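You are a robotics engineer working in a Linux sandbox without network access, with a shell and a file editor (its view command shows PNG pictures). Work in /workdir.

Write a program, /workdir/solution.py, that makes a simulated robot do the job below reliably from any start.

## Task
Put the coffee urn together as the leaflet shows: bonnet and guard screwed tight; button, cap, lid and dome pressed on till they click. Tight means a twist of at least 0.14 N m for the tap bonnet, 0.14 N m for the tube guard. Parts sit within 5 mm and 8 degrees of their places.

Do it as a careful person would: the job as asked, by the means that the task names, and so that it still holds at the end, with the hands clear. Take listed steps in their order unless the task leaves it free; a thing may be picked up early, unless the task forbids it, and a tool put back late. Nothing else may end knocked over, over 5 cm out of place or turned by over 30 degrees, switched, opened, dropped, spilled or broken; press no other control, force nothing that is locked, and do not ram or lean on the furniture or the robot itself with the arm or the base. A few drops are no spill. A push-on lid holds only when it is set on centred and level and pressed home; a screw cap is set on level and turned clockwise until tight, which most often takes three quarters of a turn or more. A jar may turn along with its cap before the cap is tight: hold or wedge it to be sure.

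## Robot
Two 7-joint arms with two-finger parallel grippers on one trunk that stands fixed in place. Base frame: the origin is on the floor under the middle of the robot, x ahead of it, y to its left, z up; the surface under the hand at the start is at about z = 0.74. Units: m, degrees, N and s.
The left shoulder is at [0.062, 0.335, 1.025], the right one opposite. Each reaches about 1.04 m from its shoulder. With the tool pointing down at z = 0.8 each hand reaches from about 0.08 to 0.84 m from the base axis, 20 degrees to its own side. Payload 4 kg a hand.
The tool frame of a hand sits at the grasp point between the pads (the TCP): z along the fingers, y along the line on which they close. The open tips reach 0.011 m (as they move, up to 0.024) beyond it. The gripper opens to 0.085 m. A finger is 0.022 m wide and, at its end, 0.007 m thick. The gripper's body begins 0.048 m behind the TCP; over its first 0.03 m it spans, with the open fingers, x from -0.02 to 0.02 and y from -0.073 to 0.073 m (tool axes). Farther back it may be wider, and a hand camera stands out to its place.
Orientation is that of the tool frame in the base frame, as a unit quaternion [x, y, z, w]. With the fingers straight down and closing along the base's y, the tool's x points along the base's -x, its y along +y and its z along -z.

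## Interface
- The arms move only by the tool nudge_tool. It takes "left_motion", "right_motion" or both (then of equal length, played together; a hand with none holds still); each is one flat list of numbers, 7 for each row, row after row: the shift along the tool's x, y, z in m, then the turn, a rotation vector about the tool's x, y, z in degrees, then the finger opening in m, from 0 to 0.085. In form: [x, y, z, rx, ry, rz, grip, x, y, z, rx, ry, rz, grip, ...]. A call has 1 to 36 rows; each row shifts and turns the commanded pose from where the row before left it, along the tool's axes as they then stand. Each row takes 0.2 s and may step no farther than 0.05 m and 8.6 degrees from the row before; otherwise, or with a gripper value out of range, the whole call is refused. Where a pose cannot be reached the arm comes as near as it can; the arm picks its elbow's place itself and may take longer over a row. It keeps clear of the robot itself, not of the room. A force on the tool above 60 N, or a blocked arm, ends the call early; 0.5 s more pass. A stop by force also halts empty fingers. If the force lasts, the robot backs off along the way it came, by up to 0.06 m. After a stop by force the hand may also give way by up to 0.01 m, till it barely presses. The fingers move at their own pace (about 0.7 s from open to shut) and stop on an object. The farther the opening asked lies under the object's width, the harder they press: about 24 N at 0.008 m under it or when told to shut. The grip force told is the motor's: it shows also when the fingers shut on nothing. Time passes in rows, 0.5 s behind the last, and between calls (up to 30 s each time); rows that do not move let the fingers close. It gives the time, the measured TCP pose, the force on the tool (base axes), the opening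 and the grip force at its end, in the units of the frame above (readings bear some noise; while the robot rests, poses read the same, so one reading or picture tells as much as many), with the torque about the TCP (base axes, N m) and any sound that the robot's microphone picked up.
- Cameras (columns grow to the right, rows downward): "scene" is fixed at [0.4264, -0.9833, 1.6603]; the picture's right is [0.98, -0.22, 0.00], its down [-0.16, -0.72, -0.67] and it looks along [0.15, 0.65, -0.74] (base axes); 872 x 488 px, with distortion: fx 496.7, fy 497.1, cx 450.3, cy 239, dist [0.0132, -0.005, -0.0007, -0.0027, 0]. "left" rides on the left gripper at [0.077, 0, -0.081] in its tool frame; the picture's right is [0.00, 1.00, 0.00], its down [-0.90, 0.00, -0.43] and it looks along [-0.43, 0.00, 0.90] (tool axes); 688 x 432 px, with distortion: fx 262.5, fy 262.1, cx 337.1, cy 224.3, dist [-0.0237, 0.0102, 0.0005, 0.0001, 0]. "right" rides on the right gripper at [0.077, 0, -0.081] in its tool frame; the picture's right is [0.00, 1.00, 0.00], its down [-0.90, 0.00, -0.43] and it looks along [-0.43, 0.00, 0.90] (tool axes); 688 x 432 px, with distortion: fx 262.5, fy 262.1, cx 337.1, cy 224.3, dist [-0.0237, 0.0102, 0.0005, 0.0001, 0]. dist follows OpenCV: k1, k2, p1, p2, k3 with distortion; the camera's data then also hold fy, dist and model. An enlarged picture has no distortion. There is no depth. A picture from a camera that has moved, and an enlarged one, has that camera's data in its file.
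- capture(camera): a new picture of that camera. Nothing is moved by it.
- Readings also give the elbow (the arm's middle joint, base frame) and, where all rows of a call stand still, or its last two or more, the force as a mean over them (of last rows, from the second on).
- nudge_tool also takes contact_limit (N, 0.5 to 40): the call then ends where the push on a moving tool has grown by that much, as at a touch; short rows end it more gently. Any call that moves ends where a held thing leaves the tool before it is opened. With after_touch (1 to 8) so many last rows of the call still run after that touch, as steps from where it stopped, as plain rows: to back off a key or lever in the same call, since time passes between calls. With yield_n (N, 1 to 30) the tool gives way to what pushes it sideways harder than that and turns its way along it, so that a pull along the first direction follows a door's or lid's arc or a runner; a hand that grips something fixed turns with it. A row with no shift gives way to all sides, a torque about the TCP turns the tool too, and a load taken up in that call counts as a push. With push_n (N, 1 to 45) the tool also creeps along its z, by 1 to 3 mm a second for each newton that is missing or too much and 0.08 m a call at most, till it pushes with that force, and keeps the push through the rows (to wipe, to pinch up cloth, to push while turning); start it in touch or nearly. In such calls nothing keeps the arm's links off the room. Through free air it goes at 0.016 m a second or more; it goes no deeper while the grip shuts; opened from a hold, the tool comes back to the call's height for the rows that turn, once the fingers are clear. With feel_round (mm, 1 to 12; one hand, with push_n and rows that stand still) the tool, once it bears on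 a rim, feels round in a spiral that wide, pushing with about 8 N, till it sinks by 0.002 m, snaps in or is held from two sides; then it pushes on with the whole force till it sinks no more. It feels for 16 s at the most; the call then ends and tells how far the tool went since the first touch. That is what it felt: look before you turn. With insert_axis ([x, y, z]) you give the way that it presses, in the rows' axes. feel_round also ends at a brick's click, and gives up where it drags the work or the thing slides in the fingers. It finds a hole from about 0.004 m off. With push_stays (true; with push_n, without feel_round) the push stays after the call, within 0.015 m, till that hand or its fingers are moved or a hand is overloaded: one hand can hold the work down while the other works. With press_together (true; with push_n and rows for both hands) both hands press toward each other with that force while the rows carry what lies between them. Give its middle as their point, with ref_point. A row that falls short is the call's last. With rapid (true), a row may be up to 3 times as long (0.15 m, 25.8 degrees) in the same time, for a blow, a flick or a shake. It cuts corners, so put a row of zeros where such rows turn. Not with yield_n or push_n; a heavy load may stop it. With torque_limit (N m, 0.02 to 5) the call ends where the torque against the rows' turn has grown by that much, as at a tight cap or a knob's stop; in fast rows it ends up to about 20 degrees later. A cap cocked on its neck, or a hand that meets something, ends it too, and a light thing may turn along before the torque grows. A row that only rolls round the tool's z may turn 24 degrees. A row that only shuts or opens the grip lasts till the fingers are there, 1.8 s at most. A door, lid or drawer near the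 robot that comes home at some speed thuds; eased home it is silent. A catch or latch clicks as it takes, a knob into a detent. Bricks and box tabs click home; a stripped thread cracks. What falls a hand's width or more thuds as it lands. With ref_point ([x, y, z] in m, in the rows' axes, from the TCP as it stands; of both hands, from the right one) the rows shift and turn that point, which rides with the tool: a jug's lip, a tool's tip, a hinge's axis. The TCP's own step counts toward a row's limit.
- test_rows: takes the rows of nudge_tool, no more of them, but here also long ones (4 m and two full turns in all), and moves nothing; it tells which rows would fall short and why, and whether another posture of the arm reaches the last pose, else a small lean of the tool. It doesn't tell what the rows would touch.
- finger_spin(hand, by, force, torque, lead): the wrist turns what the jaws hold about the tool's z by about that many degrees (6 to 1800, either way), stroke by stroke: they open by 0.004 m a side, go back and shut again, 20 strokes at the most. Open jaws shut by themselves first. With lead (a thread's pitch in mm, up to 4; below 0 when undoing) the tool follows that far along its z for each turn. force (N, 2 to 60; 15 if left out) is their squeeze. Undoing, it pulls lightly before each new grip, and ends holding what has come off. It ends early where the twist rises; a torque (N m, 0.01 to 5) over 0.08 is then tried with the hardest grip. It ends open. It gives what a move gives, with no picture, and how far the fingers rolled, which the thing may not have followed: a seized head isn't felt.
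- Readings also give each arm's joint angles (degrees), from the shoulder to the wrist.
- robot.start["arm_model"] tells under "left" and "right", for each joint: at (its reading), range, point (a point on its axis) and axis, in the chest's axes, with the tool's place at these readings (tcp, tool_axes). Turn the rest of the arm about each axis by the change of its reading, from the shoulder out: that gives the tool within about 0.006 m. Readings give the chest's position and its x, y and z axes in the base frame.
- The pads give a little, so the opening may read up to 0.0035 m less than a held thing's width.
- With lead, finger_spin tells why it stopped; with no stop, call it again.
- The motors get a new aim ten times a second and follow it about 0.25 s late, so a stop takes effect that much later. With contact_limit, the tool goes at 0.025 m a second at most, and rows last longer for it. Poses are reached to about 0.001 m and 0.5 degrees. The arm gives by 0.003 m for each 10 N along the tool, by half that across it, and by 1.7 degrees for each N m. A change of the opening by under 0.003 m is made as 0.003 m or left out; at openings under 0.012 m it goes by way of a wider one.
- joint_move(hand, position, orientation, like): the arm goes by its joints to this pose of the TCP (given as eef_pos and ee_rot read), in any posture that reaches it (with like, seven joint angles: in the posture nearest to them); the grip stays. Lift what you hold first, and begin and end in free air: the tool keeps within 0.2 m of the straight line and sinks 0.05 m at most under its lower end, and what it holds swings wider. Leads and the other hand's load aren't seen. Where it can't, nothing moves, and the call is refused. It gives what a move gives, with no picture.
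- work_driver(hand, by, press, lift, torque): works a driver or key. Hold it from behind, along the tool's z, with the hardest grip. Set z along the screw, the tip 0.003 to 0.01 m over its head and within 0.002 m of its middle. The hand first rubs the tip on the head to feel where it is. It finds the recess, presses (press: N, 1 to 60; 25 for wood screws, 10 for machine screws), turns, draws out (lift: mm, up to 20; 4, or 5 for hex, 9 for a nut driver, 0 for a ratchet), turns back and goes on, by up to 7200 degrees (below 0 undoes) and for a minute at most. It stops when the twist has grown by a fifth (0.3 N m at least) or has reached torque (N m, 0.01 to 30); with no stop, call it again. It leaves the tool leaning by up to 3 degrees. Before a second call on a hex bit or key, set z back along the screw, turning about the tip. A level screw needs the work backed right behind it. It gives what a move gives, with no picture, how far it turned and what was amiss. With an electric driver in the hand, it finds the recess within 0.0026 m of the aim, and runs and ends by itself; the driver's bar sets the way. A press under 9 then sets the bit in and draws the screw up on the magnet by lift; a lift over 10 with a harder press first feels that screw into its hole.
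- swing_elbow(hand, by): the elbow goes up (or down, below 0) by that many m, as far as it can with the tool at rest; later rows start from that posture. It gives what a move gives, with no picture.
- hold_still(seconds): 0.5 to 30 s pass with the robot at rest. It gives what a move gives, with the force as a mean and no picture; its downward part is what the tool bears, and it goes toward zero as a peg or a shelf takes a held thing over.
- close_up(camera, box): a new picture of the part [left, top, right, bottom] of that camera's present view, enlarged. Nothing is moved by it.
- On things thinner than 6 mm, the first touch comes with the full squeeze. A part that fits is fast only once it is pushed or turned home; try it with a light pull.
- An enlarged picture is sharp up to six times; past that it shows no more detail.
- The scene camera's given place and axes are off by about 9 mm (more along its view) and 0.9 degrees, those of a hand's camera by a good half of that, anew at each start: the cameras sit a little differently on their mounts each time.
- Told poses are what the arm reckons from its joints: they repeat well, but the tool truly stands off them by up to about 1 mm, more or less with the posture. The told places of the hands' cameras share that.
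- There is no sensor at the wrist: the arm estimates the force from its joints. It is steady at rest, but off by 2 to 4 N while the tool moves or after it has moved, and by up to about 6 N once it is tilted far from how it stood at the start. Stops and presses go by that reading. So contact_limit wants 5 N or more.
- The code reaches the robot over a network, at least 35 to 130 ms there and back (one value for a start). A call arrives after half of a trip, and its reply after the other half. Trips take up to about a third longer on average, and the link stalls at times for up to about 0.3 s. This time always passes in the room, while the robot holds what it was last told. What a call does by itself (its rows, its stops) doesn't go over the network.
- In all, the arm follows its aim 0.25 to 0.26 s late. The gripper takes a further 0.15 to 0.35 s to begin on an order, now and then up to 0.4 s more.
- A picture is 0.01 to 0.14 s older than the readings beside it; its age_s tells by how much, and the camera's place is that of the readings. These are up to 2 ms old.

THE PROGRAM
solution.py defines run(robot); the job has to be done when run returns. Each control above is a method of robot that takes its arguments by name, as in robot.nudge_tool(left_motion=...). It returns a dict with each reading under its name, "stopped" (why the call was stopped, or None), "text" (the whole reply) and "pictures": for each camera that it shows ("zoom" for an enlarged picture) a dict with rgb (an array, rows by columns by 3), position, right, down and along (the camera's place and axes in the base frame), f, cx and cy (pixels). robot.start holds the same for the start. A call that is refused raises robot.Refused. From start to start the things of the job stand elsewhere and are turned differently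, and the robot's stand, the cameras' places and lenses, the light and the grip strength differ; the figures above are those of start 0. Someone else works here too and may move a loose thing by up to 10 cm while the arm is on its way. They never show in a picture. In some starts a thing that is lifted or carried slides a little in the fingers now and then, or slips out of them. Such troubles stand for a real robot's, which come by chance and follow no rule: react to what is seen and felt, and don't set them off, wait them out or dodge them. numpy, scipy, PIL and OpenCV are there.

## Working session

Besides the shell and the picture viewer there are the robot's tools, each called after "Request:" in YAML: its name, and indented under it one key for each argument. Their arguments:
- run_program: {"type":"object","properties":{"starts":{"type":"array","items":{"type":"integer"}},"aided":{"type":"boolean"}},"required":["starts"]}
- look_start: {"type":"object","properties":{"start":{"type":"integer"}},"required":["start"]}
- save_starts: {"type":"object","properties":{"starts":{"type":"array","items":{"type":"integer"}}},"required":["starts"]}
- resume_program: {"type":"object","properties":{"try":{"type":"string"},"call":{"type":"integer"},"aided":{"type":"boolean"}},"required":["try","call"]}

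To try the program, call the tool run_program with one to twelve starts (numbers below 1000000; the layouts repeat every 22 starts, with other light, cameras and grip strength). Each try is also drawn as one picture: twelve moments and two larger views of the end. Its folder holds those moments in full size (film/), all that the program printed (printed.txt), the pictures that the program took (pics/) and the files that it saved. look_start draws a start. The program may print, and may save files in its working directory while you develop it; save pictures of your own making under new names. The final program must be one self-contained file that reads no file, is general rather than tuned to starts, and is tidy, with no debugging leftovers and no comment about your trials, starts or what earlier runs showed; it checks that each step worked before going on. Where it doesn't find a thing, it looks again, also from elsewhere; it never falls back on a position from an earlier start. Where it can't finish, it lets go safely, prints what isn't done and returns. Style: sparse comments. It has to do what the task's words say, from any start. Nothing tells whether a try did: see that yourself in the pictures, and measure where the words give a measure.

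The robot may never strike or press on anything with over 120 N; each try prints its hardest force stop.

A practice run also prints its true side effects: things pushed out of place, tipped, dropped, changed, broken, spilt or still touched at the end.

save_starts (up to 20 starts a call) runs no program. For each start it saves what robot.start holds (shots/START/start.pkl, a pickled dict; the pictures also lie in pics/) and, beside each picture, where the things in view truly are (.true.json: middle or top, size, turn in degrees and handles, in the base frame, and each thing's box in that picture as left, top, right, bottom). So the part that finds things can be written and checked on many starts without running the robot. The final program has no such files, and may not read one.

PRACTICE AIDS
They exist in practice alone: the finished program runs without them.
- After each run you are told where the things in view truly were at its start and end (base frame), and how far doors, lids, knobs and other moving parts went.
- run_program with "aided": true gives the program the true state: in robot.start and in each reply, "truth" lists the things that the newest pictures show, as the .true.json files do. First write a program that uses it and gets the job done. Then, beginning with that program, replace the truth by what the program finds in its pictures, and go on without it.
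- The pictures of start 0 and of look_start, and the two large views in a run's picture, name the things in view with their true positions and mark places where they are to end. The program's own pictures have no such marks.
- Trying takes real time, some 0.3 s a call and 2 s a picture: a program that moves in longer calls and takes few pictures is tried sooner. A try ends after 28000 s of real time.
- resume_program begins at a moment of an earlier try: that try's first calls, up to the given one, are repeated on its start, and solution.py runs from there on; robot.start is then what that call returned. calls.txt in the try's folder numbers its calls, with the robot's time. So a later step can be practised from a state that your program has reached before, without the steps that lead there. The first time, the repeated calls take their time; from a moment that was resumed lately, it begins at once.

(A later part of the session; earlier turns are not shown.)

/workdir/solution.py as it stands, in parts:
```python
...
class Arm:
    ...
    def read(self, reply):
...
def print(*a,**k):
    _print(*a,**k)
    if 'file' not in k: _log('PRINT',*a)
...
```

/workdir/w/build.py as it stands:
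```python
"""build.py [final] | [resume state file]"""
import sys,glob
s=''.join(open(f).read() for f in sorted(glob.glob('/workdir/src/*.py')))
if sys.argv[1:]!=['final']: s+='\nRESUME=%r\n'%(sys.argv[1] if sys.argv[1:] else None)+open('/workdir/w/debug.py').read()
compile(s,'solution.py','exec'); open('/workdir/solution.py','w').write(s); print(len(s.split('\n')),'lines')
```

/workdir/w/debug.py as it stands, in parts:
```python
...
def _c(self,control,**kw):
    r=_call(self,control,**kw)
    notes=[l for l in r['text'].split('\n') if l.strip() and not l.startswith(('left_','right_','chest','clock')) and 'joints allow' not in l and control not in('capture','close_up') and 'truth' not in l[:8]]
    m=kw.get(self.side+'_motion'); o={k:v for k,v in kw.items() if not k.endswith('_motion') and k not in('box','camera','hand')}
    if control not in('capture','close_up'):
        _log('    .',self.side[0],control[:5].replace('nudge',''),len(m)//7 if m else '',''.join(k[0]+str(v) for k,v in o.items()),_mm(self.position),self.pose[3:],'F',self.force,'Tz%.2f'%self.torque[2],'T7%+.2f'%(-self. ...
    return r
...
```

```bash
cd /workdir; python3 w/build.py final; awk 'length>120{print FILENAME":"FNR": "length}' solution.py; python3 -m pyflakes solution.py 2>&1 | head; python3 - <<'E'
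import re,ast
s=open('/workdir/solution.py').read(); t=ast.parse(s)
names=[n.name for n in ast.walk(t) if isinstance(n,(ast.FunctionDef,ast.ClassDef))]+[x.id for n in t.body if isinstance(n,ast.Assign) for tt in n.targets for x in ast.walk(tt) if isinstance(x,ast.Name)]
print([n for n in names if len(re.findall(r'\b%s\b'%n,s))<2])
E
grep -n -i "truth\|debug\|open(" solution.py; diff <(cat w/src_v2/*.py) solution.py | grep '^>' | cut -c1-130
```

```text
1768 lines
python3.13: No module named pyflakes
[]
> def pinching(points, poses, floor):
>     """The poses, moved to where they have these points between their pads, but stay above the floor."""
>     tips[..., 2] = np.maximum(tips[..., 2], floor + 0.003 + 0.011 * norm(along[..., :2]))
>     @property
>     def floor(self):
>         return self.base[2] - self.shape.rest(self.lean)
> 
>         hold = self.hold
>         if self.lies and thing.base[2] < TABLE + 0.04:
>             hold = min(hold, 0.07, max(self.shape.height - 0.017, GAP))
>         return pinching(thing.base + thing.axis * crossing[..., None], poses, thing.floor)
> def holder_match(views, spots):
>     return colour_match(views, spots + heading(np.arange(0, 360, 90.0)) * 0.016 + UP * HOLDER.height, 'wood')
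> 
> 
>             centres, trust = centres + UP * 0.005, trust * (0.5 + 3 * holder_match(views, cells[:, None]))
>         ends = np.where((np.abs(side) > 0.19) & (ahead > 0.004) & (ahead < 0.03), 4, 1)
>         kernel = (np.sign(outside) * (np.abs(outside) < 0.02) * (ahead < 0.06) * ends).reshape(len(reach), -1)
>         score = cv2.filter2D(np.float32(bare).reshape(len(xs), -1), -1, kernel / kernel[kernel > 0].sum(),
>             poses = pinching(part.base + np.outer(shares, part.axis) * part.shape.height, poses, part.floor)
>     def shove(self, part):
>         """The best (arm, first pose, last pose) for shut fingers to push the part into the open; or None."""
>         best, ranges = (np.inf, None), ([-150, -50, 0, 0.015], [150, 60, 360, part.extent + 0.03])
>         for arm in self.arms * 5:
>             yaws, tilts, ways, run_ups = self.random.uniform(*ranges, (2000, 4)).T
>             poses = np.c_[np.zeros((len(yaws), 3)), bearing(part.centre - arm.shoulder) + yaws, tilts]
>             ways = np.c_[heading(ways), 0 * poses[:, :2]]
>             poses = pinching(part.centre * [1, 1, 0] - frames(poses)[..., 2] * 0.014, poses, TABLE)
>             starts, rise = poses - ways * run_ups[:, None], self.hover_height(part, poses)
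>             ok = np.isfinite(self.descents(arm, starts, rise, 0, caution=0.35))
>             for reach in np.arange(-0.005, 0.04, 0.01):
>                 ends, pushed = (poses + ways * reach)[ok], part.hull() + ways[ok, None, :3] * (reach + 0.015)
>                 room = np.min([thing.distance(pushed) for thing in (*self.solids(part), self.leaflet)], (0, 2))
>                 room = np.minimum(room, self.inset(pushed).min(1) - 0.03)
>                 costs = self.descents(arm, ends, rise[ok], 0, without=part, caution=0.35) - 300 * (room + reach)
>                 costs[room < MM] = np.inf
>                 if costs.min(initial=np.inf) < best[0]:
>                     best = costs.min(), (arm, starts[ok][costs.argmin()], ends[costs.argmin()])
>                 ok[ok] = np.isfinite(costs)
>         return best[1]
> 
>         if not guesses or guesses[0][0] < 0.035 * 0.8 ** len(part.missed_at[1:]):
>             return False
>         part.base, part.axis = guesses[0][1].base, guesses[0][1].axis
>         if not part.stands and not part.lies:
>             foot = np.r_[part.base[:2], TABLE]
>             if self.holder is None or holder_match(views, foot) > 0.1:
>                 self.holder = Thing(HOLDER, foot)
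>             else:
>                 part.base = foot
>         elif self.holder and norm((part.centre - self.holder.base)[:2]) < 0.027:
>             part.base = part.base + UP * HOLDER.height
>         return True
>         spot, freedom, fits = np.r_[part.centre[:2], part.floor], play(0.005, 0.0008, 0.004 / part.extent), []
>                 and (part.stands or part.lies) and norm(part.centre - nook) < 0.15]
>             return self.rake(wanted)
>                           for spot in self.free_spots(part) if norm(spot - nook) > 0.155 - 0.095 * (part is wanted)
> 
>     def rake(self, part):
>         """Pushes a part that no grip reaches out of its nook."""
>         shove = self.shove(part)
>         if shove is None:
>             part.lose(part.centre)
>             raise Setback(f'no hand can get at the {part.name}')
>         arm, start, end = shove
>         height = self.hover_height(part, start)
>         arm.grip(0)
>         self.travel(arm, shifted(start, UP * height))
>         if arm.sink(height, 0.005):
>             arm.go(end, 0.005, contact_limit=8)
>             arm.go(arm.aim + (start - end) * 0.1)
>         arm.rise(start[2] + height - arm.position[2])
>         part.missed_at = []
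>         part.lose(part.centre + unit(end - start)[:3] * 0.03, fallen=True)
```

```bash
cd /workdir; cp solution.py w/final_v2.py; md5sum solution.py
```

```text
648ae9ddaeb68c0eb778040f79196756  solution.py
```

Request:
run_program:
  starts: [111,112,113,114,115,116,117,118]

```text
start 111: the program ran to its end; ended at 889 s after 544 calls; force stops 0; side effects: none; picture: runs/047_start111/film.png
truly, at the start (base frame, m): urn body middle [0.686, -0.174, 0.842], turned -83.0 degrees; tap plunger middle [0.754, -0.346, 0.765], turned 158.0 degrees; sight tube middle [0.603, -0.343, 0.787], turned -104.0 degrees; pump stem middle [0.501, -0.365, 0.804], turned 14.0 degrees; spacer sleeve middle [0.707, -0.366, 0.75], turned 68.0 degrees; coffee basket middle [0.674, 0.106, 0.76], turned -102.0 degrees; spreader plate middle [0.923, 0.215, 0.749], turned 113.0 degrees; tap bonnet middle [0.624, -0.457, 0.747], turned 44.0 degrees; tap button middle [0.476, -0.187, 0.749], turned -148.0 degrees; tube guard middle [0.522, 0.04, 0.752], turned 176.0 degrees; guard cap middle [0.683, -0.432, 0.747], turned 123.0 degrees; urn lid middle [0.613, 0.353, 0.76], turned -44.0 degrees; lid dome middle [0.653, -0.017, 0.754], turned 62.0 degrees; tube holder middle [0.603, -0.343, 0.751], turned -104.0 degrees
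truly, at the end (base frame, m): urn body middle [0.684, -0.175, 0.842], turned -83.0 degrees; tap plunger middle [0.566, -0.19, 0.843], turned 175.0 degrees; sight tube middle [0.625, -0.182, 0.878], turned -88.0 degrees; pump stem middle [0.737, -0.168, 0.872], turned 91.0 degrees; spacer sleeve middle [0.738, -0.168, 0.871], turned 98.0 degrees; coffee basket middle [0.738, -0.168, 0.901], turned -142.0 degrees; spreader plate middle [0.737, -0.168, 0.93], turned -9.0 degrees; tap bonnet middle [0.566, -0.19, 0.843], turned 119.0 degrees; tap button middle [0.566, -0.19, 0.867], turned -166.0 degrees; tube guard middle [0.625, -0.183, 0.88], turned -107.0 degrees; guard cap middle [0.625, -0.183, 0.924], turned 148.0 degrees; urn lid middle [0.736, -0.168, 0.958], turned -121.0 degrees; lid dome middle [0.736, -0.168, 0.983], turned 92.0 degrees; tube holder middle [0.603, -0.343, 0.751], turned -104.0 degrees
Trying again: the bonnet is not where it was.
The urn is together.

start 112: the program ran to its end; ended at 825 s after 507 calls; force stops 0; side effects: none; picture: runs/047_start112/film.png
truly, at the start (base frame, m): urn body middle [0.595, -0.092, 0.842], turned -81.0 degrees; tap plunger middle [0.506, -0.265, 0.765], turned -104.0 degrees; sight tube middle [0.602, -0.303, 0.787], turned -81.0 degrees; pump stem middle [0.449, -0.517, 0.804], turned 118.0 degrees; spacer sleeve middle [0.388, -0.155, 0.75], turned -118.0 degrees; coffee basket middle [0.649, 0.12, 0.76], turned 5.0 degrees; spreader plate middle [0.675, 0.386, 0.749], turned -153.0 degrees; tap bonnet middle [0.576, -0.375, 0.747], turned -142.0 degrees; tap button middle [0.402, -0.306, 0.749], turned 23.0 degrees; tube guard middle [0.541, 0.111, 0.752], turned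 88.0 degrees; guard cap middle [0.596, -0.436, 0.747], turned 119.0 degrees; urn lid middle [0.472, 0.396, 0.76], turned -68.0 degrees; lid dome middle [0.381, 0.036, 0.754], turned -62.0 degrees; tube holder middle [0.602, -0.303, 0.751], turned -81.0 degrees; leaflet middle [0.815, -0.453, 0.873], turned -91.0 degrees
truly, at the end (base frame, m): urn body middle [0.593, -0.093, 0.842], turned -82.0 degrees; tap plunger middle [0.476, -0.11, 0.843], turned -70.0 degrees; sight tube middle [0.536, -0.102, 0.878], turned -73.0 degrees; spacer sleeve middle [0.646, -0.085, 0.871], turned 80.0 degrees; coffee basket middle [0.647, -0.085, 0.901], turned 50.0 degrees; spreader plate middle [0.646, -0.085, 0.93], turned -134.0 degrees; tap bonnet middle [0.476, -0.11, 0.843], turned -105.0 degrees; tap button middle [0.476, -0.11, 0.867], turned 62.0 degrees; tube guard middle [0.535, -0.101, 0.88], turned 41.0 degrees; guard cap middle [0.535, -0.101, 0.924], turned 156.0 degrees; urn lid middle [0.646, -0.085, 0.958], turned -39.0 degrees; lid dome middle [0.646, -0.085, 0.983], turned 1.0 degrees; tube holder middle [0.602, -0.303, 0.751], turned -81.0 degrees
The urn is together.

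start 113: the program ran to its end; ended at 792 s after 503 calls; force stops 0; side effects: none; picture: runs/047_start113/film.png
truly, at the start (base frame, m): urn body middle [0.532, -0.239, 0.842], turned -85.0 degrees; tap plunger middle [0.659, -0.461, 0.765], turned 127.0 degrees; sight tube middle [0.539, -0.494, 0.787], turned -60.0 degrees; pump stem middle [0.679, -0.396, 0.804], turned 102.0 degrees; spacer sleeve middle [0.477, -0.499, 0.75], turned 100.0 degrees; coffee basket middle [0.656, -0.034, 0.76], turned 91.0 degrees; spreader plate middle [0.77, 0.191, 0.749], turned 168.0 degrees; tap bonnet middle [0.403, -0.579, 0.747], turned 156.0 degrees; tap button middle [0.545, -0.574, 0.749], turned -117.0 degrees; tube guard middle [0.402, -0.441, 0.752], turned -111.0 degrees; guard cap middle [0.465, -0.612, 0.747], turned 54.0 degrees; urn lid middle [0.452, 0.139, 0.76], turned -125.0 degrees; lid dome middle [0.431, -0.051, 0.754], turned -57.0 degrees; tube holder middle [0.539, -0.494, 0.751], turned -60.0 degrees
truly, at the end (base frame, m): urn body middle [0.529, -0.24, 0.842], turned -86.0 degrees; tap plunger middle [0.411, -0.248, 0.843], turned -117.0 degrees; sight tube middle [0.471, -0.244, 0.878], turned -28.0 degrees; spacer sleeve middle [0.583, -0.237, 0.871], turned 119.0 degrees; coffee basket middle [0.582, -0.236, 0.901], turned 76.0 degrees; spreader plate middle [0.582, -0.236, 0.93], turned 78.0 degrees; tap bonnet middle [0.411, -0.248, 0.843], turned -123.0 degrees; tap button middle [0.411, -0.248, 0.867], turned -77.0 degrees; tube guard middle [0.471, -0.244, 0.88], turned 124.0 degrees; guard cap middle [0.471, -0.244, 0.924], turned 101.0 degrees; urn lid middle [0.582, -0.236, 0.958], turned -153.0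 degrees; lid dome middle [0.582, -0.236, 0.983], turned -85.0 degrees; tube holder middle [0.539, -0.494, 0.751], turned -60.0 degrees
The urn is together.

start 114: the program ran to its end; ended at 827 s after 517 calls; force stops 0; side effects: none; picture: runs/047_start114/film.png
truly, at the start (base frame, m): urn body middle [0.58, -0.05, 0.842], turned -90.0 degrees; tap plunger middle [0.389, 0.062, 0.765], turned -100.0 degrees; sight tube middle [0.668, -0.364, 0.787], turned -68.0 degrees; pump stem middle [0.565, -0.242, 0.804], turned 37.0 degrees; spacer sleeve middle [0.461, -0.388, 0.75], turned 93.0 degrees; coffee basket middle [0.738, 0.172, 0.76], turned 107.0 degrees; spreader plate middle [0.63, 0.359, 0.749], turned 82.0 degrees; tap bonnet middle [0.672, -0.258, 0.747], turned -95.0 degrees; tap button middle [0.455, -0.207, 0.749], turned 115.0 degrees; tube guard middle [0.54, -0.488, 0.752], turned -64.0 degrees; guard cap middle [0.542, -0.355, 0.747], turned -140.0 degrees; urn lid middle [0.472, 0.292, 0.76], turned 177.0 degrees; lid dome middle [0.387, -0.094, 0.754], turned -17.0 degrees; tube holder middle [0.668, -0.364, 0.751], turned -68.0 degrees
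truly, at the end (base frame, m): urn body middle [0.575, -0.051, 0.842], turned -89.0 degrees; tap plunger middle [0.457, -0.052, 0.843], turned -114.0 degrees; sight tube middle [0.517, -0.052, 0.878], turned -62.0 degrees; pump stem middle [0.629, -0.05, 0.872], turned 83.0 degrees; spacer sleeve middle [0.629, -0.05, 0.871], turned -116.0 degrees; coffee basket middle [0.628, -0.05, 0.901], turned 80.0 degrees; spreader plate middle [0.629, -0.051, 0.93], turned 105.0 degrees; tap bonnet middle [0.457, -0.052, 0.843], turned -67.0 degrees; tap button middle [0.457, -0.052, 0.867], turned 150.0 degrees; tube guard middle [0.517, -0.051, 0.88], turned 141.0 degrees; guard cap middle [0.517, -0.051, 0.924], turned -105.0 degrees; urn lid middle [0.629, -0.05, 0.958], turned 72.0 degrees; lid dome middle [0.629, -0.05, 0.983], turned -70.0 degrees; tube holder middle [0.668, -0.364, 0.751], turned -68.0 degrees
Trying again: the guard slipped out of the fingers.
The urn is together.

start 115: the program ran to its end; ended at 865 s after 531 calls; force stops 0; side effects: none; picture: runs/047_start115/film.png
truly, at the start (base frame, m): urn body middle [0.62, -0.09, 0.842], turned 94.0 degrees; tap plunger middle [0.542, -0.329, 0.765], turned 26.0 degrees; sight tube middle [0.542, -0.409, 0.787], turned -93.0 degrees; pump stem middle [0.406, -0.103, 0.804], turned -109.0 degrees; spacer sleeve middle [0.684, -0.4, 0.75], turned 133.0 degrees; coffee basket middle [0.63, 0.135, 0.76], turned -122.0 degrees; spreader plate middle [0.666, 0.332, 0.749], turned 14.0 degrees; tap bonnet middle [0.475, -0.258, 0.747], turned 10.0 degrees; tap button middle [0.681, -0.477, 0.749], turned 141.0 degrees; tube guard middle [0.646, -0.344, 0.752], turned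 -95.0 degrees; guard cap middle [0.416, -0.196, 0.747], turned -68.0 degrees; urn lid middle [0.414, 0.317, 0.76], turned 141.0 degrees; lid dome middle [0.435, 0.057, 0.754], turned -10.0 degrees; tube holder middle [0.542, -0.409, 0.751], turned -93.0 degrees
truly, at the end (base frame, m): urn body middle [0.622, -0.09, 0.842], turned 94.0 degrees; tap plunger middle [0.74, -0.081, 0.843], turned -22.0 degrees; sight tube middle [0.681, -0.086, 0.878], turned -137.0 degrees; pump stem middle [0.569, -0.093, 0.872], turned -134.0 degrees; spacer sleeve middle [0.569, -0.094, 0.871], turned 173.0 degrees; coffee basket middle [0.568, -0.093, 0.901], turned -99.0 degrees; spreader plate middle [0.568, -0.093, 0.93], turned 19.0 degrees; tap bonnet middle [0.74, -0.081, 0.843], turned 126.0 degrees; tap button middle [0.74, -0.081, 0.867], turned -155.0 degrees; tube guard middle [0.68, -0.085, 0.88], turned 66.0 degrees; guard cap middle [0.68, -0.085, 0.924], turned -173.0 degrees; urn lid middle [0.569, -0.093, 0.958], turned -151.0 degrees; lid dome middle [0.569, -0.093, 0.983], turned -31.0 degrees; tube holder middle [0.542, -0.409, 0.751], turned -93.0 degrees
The urn is together.

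start 116: the program ran to its end; ended at 786 s after 503 calls; force stops 0; side effects: none; picture: runs/047_start116/film.png
truly, at the start (base frame, m): urn body middle [0.62, -0.262, 0.842], turned -96.0 degrees; tap plunger middle [0.493, -0.434, 0.765], turned -37.0 degrees; sight tube middle [0.683, -0.552, 0.787], turned -106.0 degrees; pump stem middle [0.441, -0.387, 0.804], turned 98.0 degrees; spacer sleeve middle [0.412, -0.288, 0.75], turned 168.0 degrees; coffee basket middle [0.612, -0.031, 0.76], turned -78.0 degrees; spreader plate middle [0.635, 0.173, 0.749], turned -52.0 degrees; tap bonnet middle [0.644, -0.624, 0.747], turned -172.0 degrees; tap button middle [0.729, -0.48, 0.749], turned -160.0 degrees; tube guard middle [0.49, -0.677, 0.752], turned 124.0 degrees; guard cap middle [0.567, -0.527, 0.747], turned -72.0 degrees; urn lid middle [0.455, 0.188, 0.76], turned 86.0 degrees; lid dome middle [0.377, -0.069, 0.754], turned -177.0 degrees
truly, at the end (base frame, m): urn body middle [0.616, -0.263, 0.842], turned -97.0 degrees; tap plunger middle [0.498, -0.249, 0.843], turned 9.0 degrees; sight tube middle [0.558, -0.256, 0.878], turned -93.0 degrees; pump stem middle [0.668, -0.269, 0.872], turned 37.0 degrees; spacer sleeve middle [0.669, -0.268, 0.871], turned -83.0 degrees; coffee basket middle [0.669, -0.269, 0.901], turned -105.0 degrees; spreader plate middle [0.668, -0.269, 0.93], turned -105.0 degrees; tap bonnet middle [0.498, -0.249, 0.843], turned -106.0 degrees; tap button middle [0.498, -0.249, 0.867], turned -91.0 degrees; tube guard middle [0.557, -0.256, 0.88], turned 99.0 degrees; guard cap middle [0.557, -0.256, 0.924], turned -42.0 degrees; urn lid middle [0.669, -0.269, 0.958], turned 39.0 degrees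; lid dome middle [0.669, -0.269, 0.983], turned -106.0 degrees
The urn is together.

start 117: the program ran to its end; ended at 421 s after 260 calls; force stops 0; side effects: none; picture: runs/047_start117/film.png
truly, at the start (base frame, m): urn body middle [0.691, -0.149, 0.842], turned -93.0 degrees; tap plunger middle [0.578, -0.415, 0.765], turned 136.0 degrees; sight tube middle [0.605, -0.497, 0.787], turned -55.0 degrees; pump stem middle [0.504, -0.196, 0.804], turned -146.0 degrees; spacer sleeve middle [0.687, -0.341, 0.75], turned 5.0 degrees; coffee basket middle [0.748, 0.088, 0.76], turned -114.0 degrees; spreader plate middle [0.742, 0.275, 0.749], turned 47.0 degrees; tap bonnet middle [0.493, -0.377, 0.747], turned -151.0 degrees; tap button middle [0.444, -0.216, 0.749], turned 87.0 degrees; tube guard middle [0.451, -0.503, 0.752], turned 20.0 degrees; guard cap middle [0.696, -0.437, 0.747], turned -154.0 degrees; urn lid middle [0.495, 0.234, 0.76], turned -85.0 degrees; lid dome middle [0.623, 0.013, 0.754], turned 101.0 degrees; tube holder middle [0.605, -0.497, 0.751], turned -55.0 degrees
truly, at the end (base frame, m): urn body middle [0.69, -0.149, 0.842], turned -93.0 degrees; tap plunger middle [0.571, -0.142, 0.843], turned 179.0 degrees; sight tube middle [0.632, -0.146, 0.878], turned -35.0 degrees; pump stem middle [0.504, -0.196, 0.804], turned -146.0 degrees; spacer sleeve middle [0.687, -0.341, 0.75], turned 5.0 degrees; coffee basket middle [0.748, 0.088, 0.76], turned -114.0 degrees; spreader plate middle [0.742, 0.275, 0.749], turned 47.0 degrees; tap bonnet middle [0.572, -0.142, 0.843], turned -110.0 degrees; tap button middle [0.571, -0.142, 0.867], turned 122.0 degrees; tube guard middle [0.44, -0.062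, 0.752], turned -105.0 degrees; guard cap middle [0.696, -0.437, 0.747], turned -154.0 degrees; urn lid middle [0.495, 0.234, 0.76], turned -85.0 degrees; lid dome middle [0.623, 0.013, 0.754], turned 101.0 degrees; tube holder middle [0.605, -0.497, 0.751], turned -55.0 degrees
Trying again: the guard slipped out of the fingers.
Trying again: the guard slipped out of the fingers.
Trying again: the right hand was held up on its way.
Trying again: the right hand was held up on its way.
Trying again: the right hand was held up on its way.
Trying again: the right hand was held up on its way.
Trying again: the right hand was held up on its way.
Trying again: the right hand was held up on its way.
Trying again: the right hand was held up on its way.
Trying again: the right hand was held up on its way.
Trying again: the right hand was held up on its way.
Trying again: the right hand was held up on its way.
Stopping: the guard could not be fitted.
Not done: guard, cap, stem, sleeve, basket, spreader, lid, dome.

start 118: the program ran to its end; ended at 838 s after 531 calls; force stops 0; side effects: none; picture: runs/047_start118/film.png
truly, at the start (base frame, m): urn body middle [0.623, -0.081, 0.842], turned -98.0 degrees; tap plunger middle [0.494, 0.108, 0.765], turned 49.0 degrees; sight tube middle [0.607, -0.352, 0.787], turned -92.0 degrees; pump stem middle [0.782, -0.393, 0.804], turned 174.0 degrees; spacer sleeve middle [0.588, -0.449, 0.75], turned -82.0 degrees; coffee basket middle [0.715, 0.138, 0.76], turned 104.0 degrees; spreader plate middle [0.801, 0.346, 0.749], turned -133.0 degrees; tap bonnet middle [0.547, -0.303, 0.747], turned -88.0 degrees; tap button middle [0.695, -0.49, 0.749], turned 148.0 degrees; tube guard middle [0.712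, -0.313, 0.752], turned 27.0 degrees; guard cap middle [0.435, -0.12, 0.747], turned -23.0 degrees; urn lid middle [0.474, 0.322, 0.76], turned 130.0 degrees; lid dome middle [0.426, 0.064, 0.754], turned -39.0 degrees; tube holder middle [0.607, -0.352, 0.751], turned -92.0 degrees
truly, at the end (base frame, m): urn body middle [0.616, -0.081, 0.842], turned -99.0 degrees; tap plunger middle [0.498, -0.062, 0.843], turned 35.0 degrees; sight tube middle [0.558, -0.072, 0.878], turned -94.0 degrees; pump stem middle [0.669, -0.091, 0.872], turned -159.0 degrees; spacer sleeve middle [0.669, -0.09, 0.871], turned -121.0 degrees; coffee basket middle [0.669, -0.091, 0.901], turned 40.0 degrees; spreader plate middle [0.668, -0.09, 0.93], turned 166.0 degrees; tap bonnet middle [0.498, -0.062, 0.843], turned -61.0 degrees; tap button middle [0.498, -0.062, 0.867], turned -168.0 degrees; tube guard middle [0.558, -0.072, 0.88], turned 116.0 degrees; guard cap middle [0.558, -0.072, 0.924], turned 5.0 degrees; urn lid middle [0.668, -0.09, 0.958], turned 171.0 degrees; lid dome middle [0.668, -0.09, 0.983], turned -140.0 degrees; tube holder middle [0.607, -0.352, 0.751], turned -92.0 degrees
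The urn is together.
```

```bash
cd /workdir; ls runs/047_start117 runs/047_start117/film; tail -75 runs/047_start117/calls.txt | tr '\n' ';' | sed 's/nudge_tool/n/g; s/ s / /g'
```

```text
runs/047_start117:
calls.txt
film
film.png
pics
printed.txt
solution.py

runs/047_start117/film:
00_0s.png
01_23s.png
02_39s.png
03_81s.png
04_99s.png
05_128s.png
06_151s.png
07_203s.png
08_237s.png
09_298s.png
10_350s.png
11_421s.png
186 316.0 n;187 317.8 n;188 317.8 close_up;189 319.9 n;190 321.7 n;191 323.3 swing_elbow;192 323.4 close_up;193 328.0 n;194 329.8 n;195 331.5 swing_elbow;196 331.5 close_up;197 334.5 n;198 335.5 n;199 337.9 n;200 339.5 n;201 340.9 n;202 342.0 n;203 343.2 n;204 345.2 n;205 347.2 n;206 347.3 close_up;207 348.7 n;208 350.2 n;209 350.3 close_up;210 351.7 n;211 353.6 swing_elbow;212 355.1 n;213 357.0 swing_elbow;214 358.6 n;215 360.6 swing_elbow;216 360.7 close_up;217 366.4 n;218 368.3 n;219 369.6 swing_elbow;220 369.7 close_up;221 372.6 n;222 373.6 n;223 374.6 n;224 377.0 n;225 378.9 n;226 381.0 n;227 383.7 n;228 385.0 swing_elbow;229 387.7 n;230 388.6 swing_elbow;231 389.4 n;232 390.3 swing_elbow;233 391.2 n;234 392.1 swing_elbow;235 393.1 n;236 394.0 swing_elbow;237 394.9 n;238 395.9 swing_elbow;239 396.9 n;240 397.8 swing_elbow;241 398.8 n;242 399.6 swing_elbow;243 400.6 n;244 401.5 swing_elbow;245 402.5 n;246 403.4 swing_elbow;247 404.3 n;248 405.2 swing_elbow;249 406.2 n;250 407.1 swing_elbow;251 408.0 n;252 408.9 swing_elbow;253 409.9 n;254 411.1 n;255 412.2 n;256 413.4 n;257 414.8 n;258 415.6 n;259 418.2 n;260 421.1 swing_elbow;
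```

View /workdir/runs/047_start117/film.png

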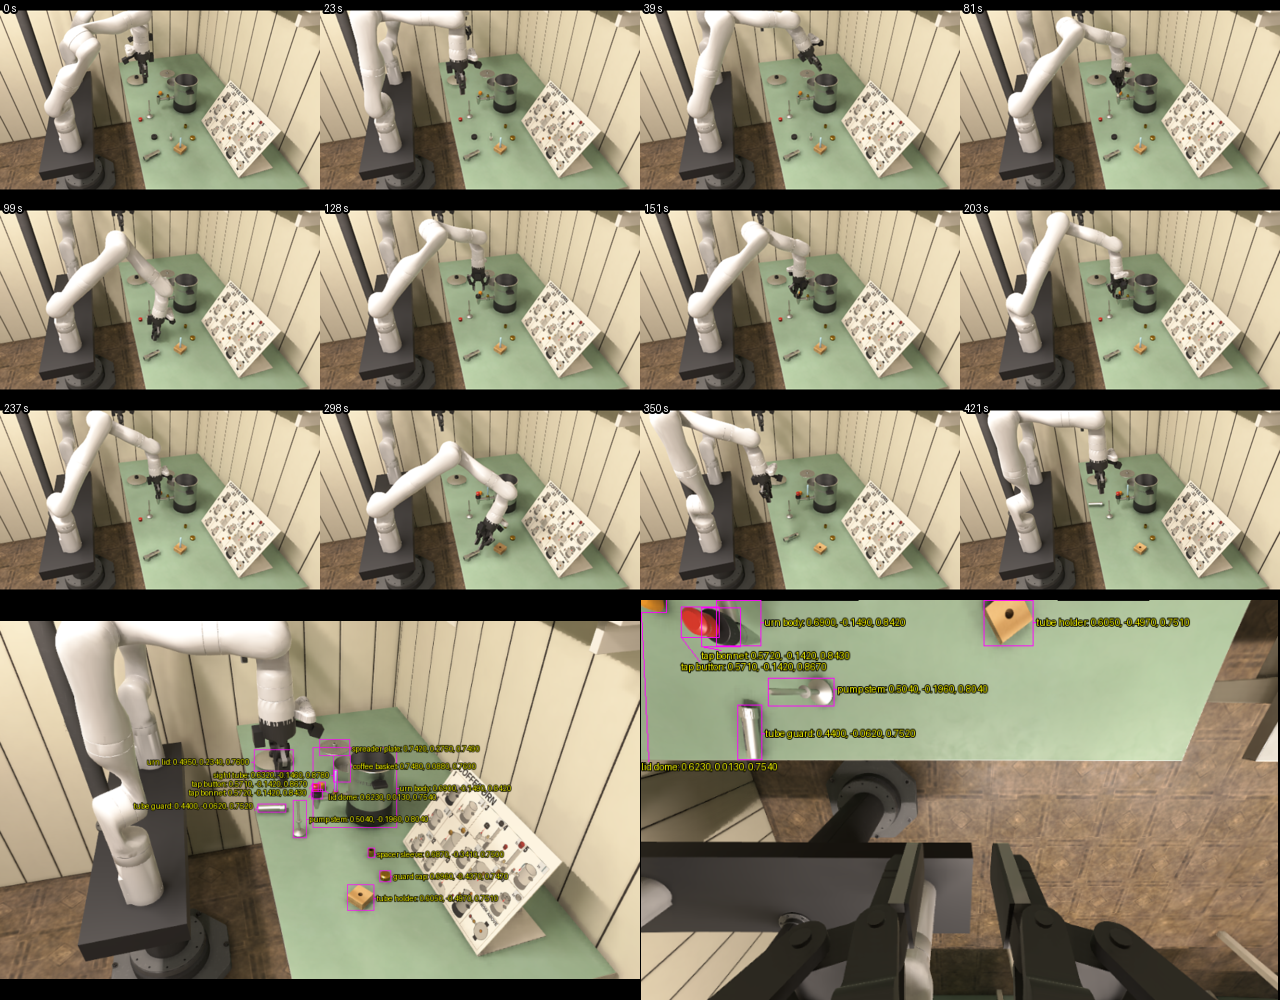

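```bash
cd /workdir; cat > solution.py <<'E'
def run(robot):
    s=robot.start
    print('\n'.join(l for l in s['text'].split('\n') if not l.startswith(('left_','chest'))))
    print([j['range'] for j in s.get('arm_model',{}).get('right',{}).get('joints',[])] if isinstance(s.get('arm_model',{}).get('right'),dict) else '')
E
```

```text
(no output)
```

Request:
resume_program:
  try: "047_start117"
  call: 229

```text
start 117: the program ran to its end; ended at 388 s after 0 calls; force stops 0; side effects: urn guard is still touched; picture: runs/048_start117/film.png
truly, at the start (base frame, m): urn body middle [0.691, -0.149, 0.842], turned -93.0 degrees; tap plunger middle [0.578, -0.415, 0.765], turned 136.0 degrees; sight tube middle [0.605, -0.497, 0.787], turned -55.0 degrees; pump stem middle [0.504, -0.196, 0.804], turned -146.0 degrees; spacer sleeve middle [0.687, -0.341, 0.75], turned 5.0 degrees; coffee basket middle [0.748, 0.088, 0.76], turned -114.0 degrees; spreader plate middle [0.742, 0.275, 0.749], turned 47.0 degrees; tap bonnet middle [0.493, -0.377, 0.747], turned -151.0 degrees; tap button middle [0.444, -0.216, 0.749], turned 87.0 degrees; tube guard middle [0.451, -0.503, 0.752], turned 20.0 degrees; guard cap middle [0.696, -0.437, 0.747], turned -154.0 degrees; urn lid middle [0.495, 0.234, 0.76], turned -85.0 degrees; lid dome middle [0.623, 0.013, 0.754], turned 101.0 degrees; tube holder middle [0.605, -0.497, 0.751], turned -55.0 degrees
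truly, at the end (base frame, m): urn body middle [0.69, -0.149, 0.842], turned -93.0 degrees; tap plunger middle [0.571, -0.142, 0.843], turned 179.0 degrees; sight tube middle [0.632, -0.146, 0.878], turned -35.0 degrees; pump stem middle [0.504, -0.196, 0.804], turned -146.0 degrees; spacer sleeve middle [0.687, -0.341, 0.75], turned 5.0 degrees; coffee basket middle [0.748, 0.088, 0.76], turned -114.0 degrees; spreader plate middle [0.742, 0.275, 0.749], turned 47.0 degrees; tap bonnet middle [0.572, -0.142, 0.843], turned -110.0 degrees; tap button middle [0.571, -0.142, 0.867], turned 122.0 degrees; tube guard middle [0.488, -0.063, 0.862], turned -55.0 degrees; guard cap middle [0.696, -0.437, 0.747], turned -154.0 degrees; urn lid middle [0.495, 0.234, 0.76], turned -85.0 degrees; lid dome middle [0.623, 0.013, 0.754], turned 101.0 degrees
clock: 387.7
right_eef_pos: [0.498, -0.0633, 0.9113]
right_ee_rot: [0.967, -0.052, 0.251, 0.011]
right_wrist_force: [0.7, -1.0, 1.4]
right_torque: [0.08, 0.21, 0.15]
right_gripper_width: 0.0211
right_finger_force: 22.9
right_joint angles: [175.2, -56.5, 95.4, 111.2, 87.6, 83.8, -112.1]
right_elbow: [0.4069, -0.347, 1.2628]
right hand out of reach, approached as far as the arm can: row 6 (row 6: joint 1 at its end (1 is at the shoulder); short by 0.009 m and 2.0 degrees)
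right joints allow a turn about the tool's z of: [60.0, -280.0]
[]
```

```bash
cd /workdir; wc -l src/*.py; cat src/d_arm.py
```

```text
  287 src/a_geometry.py
   91 src/b_parts.py
  407 src/c_vision.py
  178 src/d_arm.py
  300 src/e_plan.py
  504 src/f_job.py
 1767 total
# ---------------------------------------------------------------- the arms

class Arm:
    """One arm with its camera. pose is measured and aim is commanded; load is a held part in the tool frame."""

    def __init__(self, robot, side):
        self.robot, self.side, self.sign = robot, side, 1 if side == 'left' else -1
        self.shoulder = np.array([0.062, 0.335 * self.sign, 1.025])
        self.park = np.array([0.43, 0.375 * self.sign - 0.045, 1.12, 0, 0])
        self.mount, self.calibrated = np.zeros(6), False
        self.opening, self.part, self.load, self.clicked = 0.085, None, None, False
        self.read(robot.start)
        self.aim, self.aim_axes = self.pose, self.axes
        self.lens = self.lens_of(robot.capture(camera=side)['pictures'][side])
        self.lens.update(position=(self.lens['position'] - self.position) @ self.axes,
                         axes=self.axes.T @ self.lens['axes'])

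    def call(self, control, **arguments):
        try:
            reply = getattr(self.robot, control)(**arguments)
        except self.robot.Refused as refusal:
            raise Setback(f'the {self.side} arm refuses a move ({refusal})') from refusal
        self.read(reply)
        self.clicked |= re.search(r'heard:.*(snap|click)', reply['text']) is not None
        return reply

    def read(self, reply):
        self.position, self.force, self.torque, self.elbow, self.width, self.joints = (
            np.array(reply[f'{self.side}_{name}'])
            for name in ('eef_pos', 'wrist_force', 'torque', 'elbow', 'gripper_width', 'joint angles'))
        self.axes = Rotation.from_quat(reply[f'{self.side}_ee_rot']).as_matrix()
        wound = bearing(self.position - self.shoulder) - self.sign * self.joints[6]
        yaw = wound + wrap(bearing(self.axes[:, 1]) + 90 - wound)
        self.pose = np.r_[self.position, yaw, np.degrees(np.arctan2(self.axes[2, 0], -self.axes[2, 2]))]

    def high_elbow(self, wrists):
        span, along = norm(wrists - self.shoulder)[..., None], unit(wrists - self.shoulder)
        out = np.minimum((span ** 2 + UPPER_ARM ** 2 - FOREARM ** 2) / (2 * span), UPPER_ARM)
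        return self.shoulder + along * out + unit(UP - along * along[..., 2:]) * np.sqrt(UPPER_ARM ** 2 - out ** 2)

    def strain(self, poses):
        """How near each pose is to the arm's limits: up to 0 is easy, 1 is at the limit."""
        _, side, along = np.moveaxis(frames(poses), -1, 0)
        wrists = poses[..., :3] - along * WRIST
        forearm, azimuth = unit(wrists - self.high_elbow(wrists)), bearing(wrists - self.shoulder)
        hinge = unit(np.cross(along, forearm))
        bend = np.degrees(np.arccos((forearm * along).sum(-1)))
        twist = np.degrees(np.arctan2((np.cross(side, hinge) * along).sum(-1), (side * hinge).sum(-1)))
        twist = poses[..., 3] - azimuth + wrap(twist - poses[..., 3] + azimuth)
        span, out = norm(wrists - self.shoulder), norm((wrists - self.shoulder)[..., :2])
        return np.maximum.reduce([(span - 0.66) / 0.058, (0.37 - out) / 0.1, (bend - 95) / 13, (45 - bend) / 25,
                                  (np.abs(twist) - 110) / 40, (np.abs(azimuth) - 60) / 30])

    def follow(self, poses, **options):
        """Moves the aim through the poses; tells whether nothing stopped it."""
        for first in range(0, len(poses), 36):
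            path = np.vstack([self.aim, poses[first:first + 36]])
            axes = np.concatenate([[self.aim_axes], frames(path[1:])])
            shifts = np.einsum('ni,nij->nj', np.diff(path[:, :3], axis=0), axes[:-1])
            turns = Rotation.from_matrix(axes[:-1].transpose(0, 2, 1) @ axes[1:]).as_rotvec(degrees=True)
            rows = np.c_[shifts, turns, np.full(len(shifts), self.opening)].ravel().tolist()
            stopped = self.call('nudge_tool', **{f'{self.side}_motion': rows}, **options)['stopped']
            if stopped and 'contact_limit' not in options:
                self.aim, self.aim_axes = self.pose, self.axes
                return False
            if stopped:
                path = np.vstack([np.linspace(a, b, 20) for a, b in zip(path, path[1:])])
                path = path[[norm((path - self.pose) * [1, 1, 1, 0.003, 0.003]).argmin()]]
            self.aim, self.aim_axes = path[-1], frames(path[-1])
            if stopped:
                return False
        return True

    def go(self, pose, step=0.02, **options):
        return self.follow(between(self.aim, pose, step, 7), **options)

    def reaim(self):
        """In free air the tool stands at its aim, so a gap between them is an error of bookkeeping."""
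        if norm(self.aim[:3] - self.position) > 2 * MM or np.abs(self.aim_axes - self.axes).max() > 0.012:
            self.aim, self.aim_axes = self.pose, self.axes

    def settle(self, pose, within=0.4 * MM):
        """Goes exactly to a pose close by. The arm ignores tiny steps, so each trim comes with a hop."""
        point = self.load.base if self.load else UP * FINGERTIP
        if norm(pose - self.aim) > 1e-6:
            self.follow(np.vstack([between(self.aim, shifted(pose, UP * GAP), 0.012, 7), pose]))
        for _ in range(4):
            miss = pose[:3] + frames(pose) @ point - self.position - self.axes @ point
            if norm(miss * [1, 1, 0.4]) < within:
                return
            if norm(self.force) > 15:
                break
            self.aim = shifted(self.aim, -miss * (0.6 if norm(miss) < 1.2 * MM else 1))
            self.follow(np.vstack([between(self.aim, shifted(pose, UP * GAP), 0.012, 7), pose]))
        if norm(miss) > 2 * MM:
            raise Setback(f'the {self.side} hand falls short of its place')

    def rise(self, by, step=0.012, **options):
        return self.go(shifted(self.aim, UP * by), step, **options)

    def sink(self, by, step=0.002, force=6):
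        """Feels its way down; tells whether it got there untouched."""
        return by <= 0 or self.rise(-by, step, contact_limit=force)

    def grip(self, opening):
        self.opening = float(np.clip(opening, 0, 0.085))
        self.call('nudge_tool', **{f'{self.side}_motion': [0] * 6 + [self.opening]})

    def lift_elbow(self):
        sag = float(self.high_elbow(self.position - self.axes[:, 2] * WRIST)[2] - self.elbow[2])
        if sag > 0.015:
            with suppress(Setback):
                self.call('swing_elbow', hand=self.side, by=min(sag + 0.02, 0.3))

    def untangle(self):
        """With the second joint bent backward, the first works against its stop; high up, this swaps them round."""
        if self.joints[1] < 0 and self.position[2] > TABLE + 0.3:
            like = np.r_[wrap(self.joints[:3] * [1, -1, 1] + [180, 0, 180]), self.joints[3:]]
            with suppress(Setback):
                self.call('joint_move', hand=self.side, position=self.position.tolist(), like=like.tolist(),
                          orientation=Rotation.from_matrix(self.axes).as_quat().tolist())
                self.aim, self.aim_axes = self.pose, self.axes

    @property
    def holding(self):
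        return self.width > self.opening + 2 * MM

    def hold(self, thing):
        self.load = Thing(thing.shape, (thing.base - self.position) @ self.axes, thing.axis @ self.axes)

    def carried(self, pose=None):
        position, axes = (self.position, self.axes) if pose is None else (pose[:3], frames(pose))
        return Thing(self.load.shape, position + axes @ self.load.base, axes @ self.load.axis)

    def placing(self, place, yaws):
        """The poses, one for each yaw, that bring the load to a thing's place."""
        yaws, pitch = np.atleast_1d(yaws), np.degrees(np.arctan2(self.load.axis[0], -self.load.axis[2]))
        poses = np.c_[np.zeros((len(yaws), 3)), yaws, wrap(pitch - stance(place, yaws))]
        poses[:, :3] = place.base - frames(poses) @ self.load.base
        return poses

    @staticmethod
    def lens_of(picture):
        axes = Rotation.from_matrix(np.array([picture[k] for k in ('right', 'down', 'along')]).T).as_matrix()
        return dict(position=np.array(picture['position']), axes=axes, size=picture['rgb'].shape[1::-1],
                    f=picture['f'], cx=picture['cx'], cy=picture['cy'])

    def prospect(self, pose):
        axes = frames(pose)
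        lens = dict(self.lens, position=pose[:3] + axes @ self.lens['position'], axes=axes @ self.lens['axes'])
        return View(self, lens, pose[:3], axes, self.width)

    def vantages(self, target, yaws, distance):
        """Poses from which the camera looks at the target from this far away."""
        poses = grid([0], [0], [0], yaws, [10, 25, 40])
        poses[:, :3] = target - frames(poses) @ (self.lens['position'] + distance * unit(np.array([-0.2, 0, 1])))
        return poses

    def bearings(self, thing):
        """The hand's yaws that suit a grip on the thing."""
        azimuth = bearing(thing.centre - self.shoulder)
        along = wrap(bearing(thing.axis) + np.array([0, 180]) - azimuth)
        return azimuth + (along if thing.lies else np.arange(-150, 151, 15))

    def photograph(self, things=(), margin=0.012):
        """A picture, enlarged to the things if there are any."""
        middle = half = size = np.array(self.lens['size']) / 2
        if things:
            view = self.prospect(self.pose)
            spots = view.project(np.vstack([thing.hull() for thing in things]))
            need = np.ptp(spots, axis=0) / 2 + margin / view.scale(things[0].centre)
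            half = size * np.clip((need / size).max(), 1 / 6, 1)
            middle = np.clip((spots.min(0) + spots.max(0)) / 2, half, 2 * size - half)
        box = np.clip(np.r_[middle - half, middle + half], 0, np.tile(2 * size, 2))
        picture = self.robot.close_up(camera=self.side, box=box.tolist())['pictures']['zoom']
        return View(self, self.lens_of(picture), self.position, self.axes, self.width, picture['rgb'])
```

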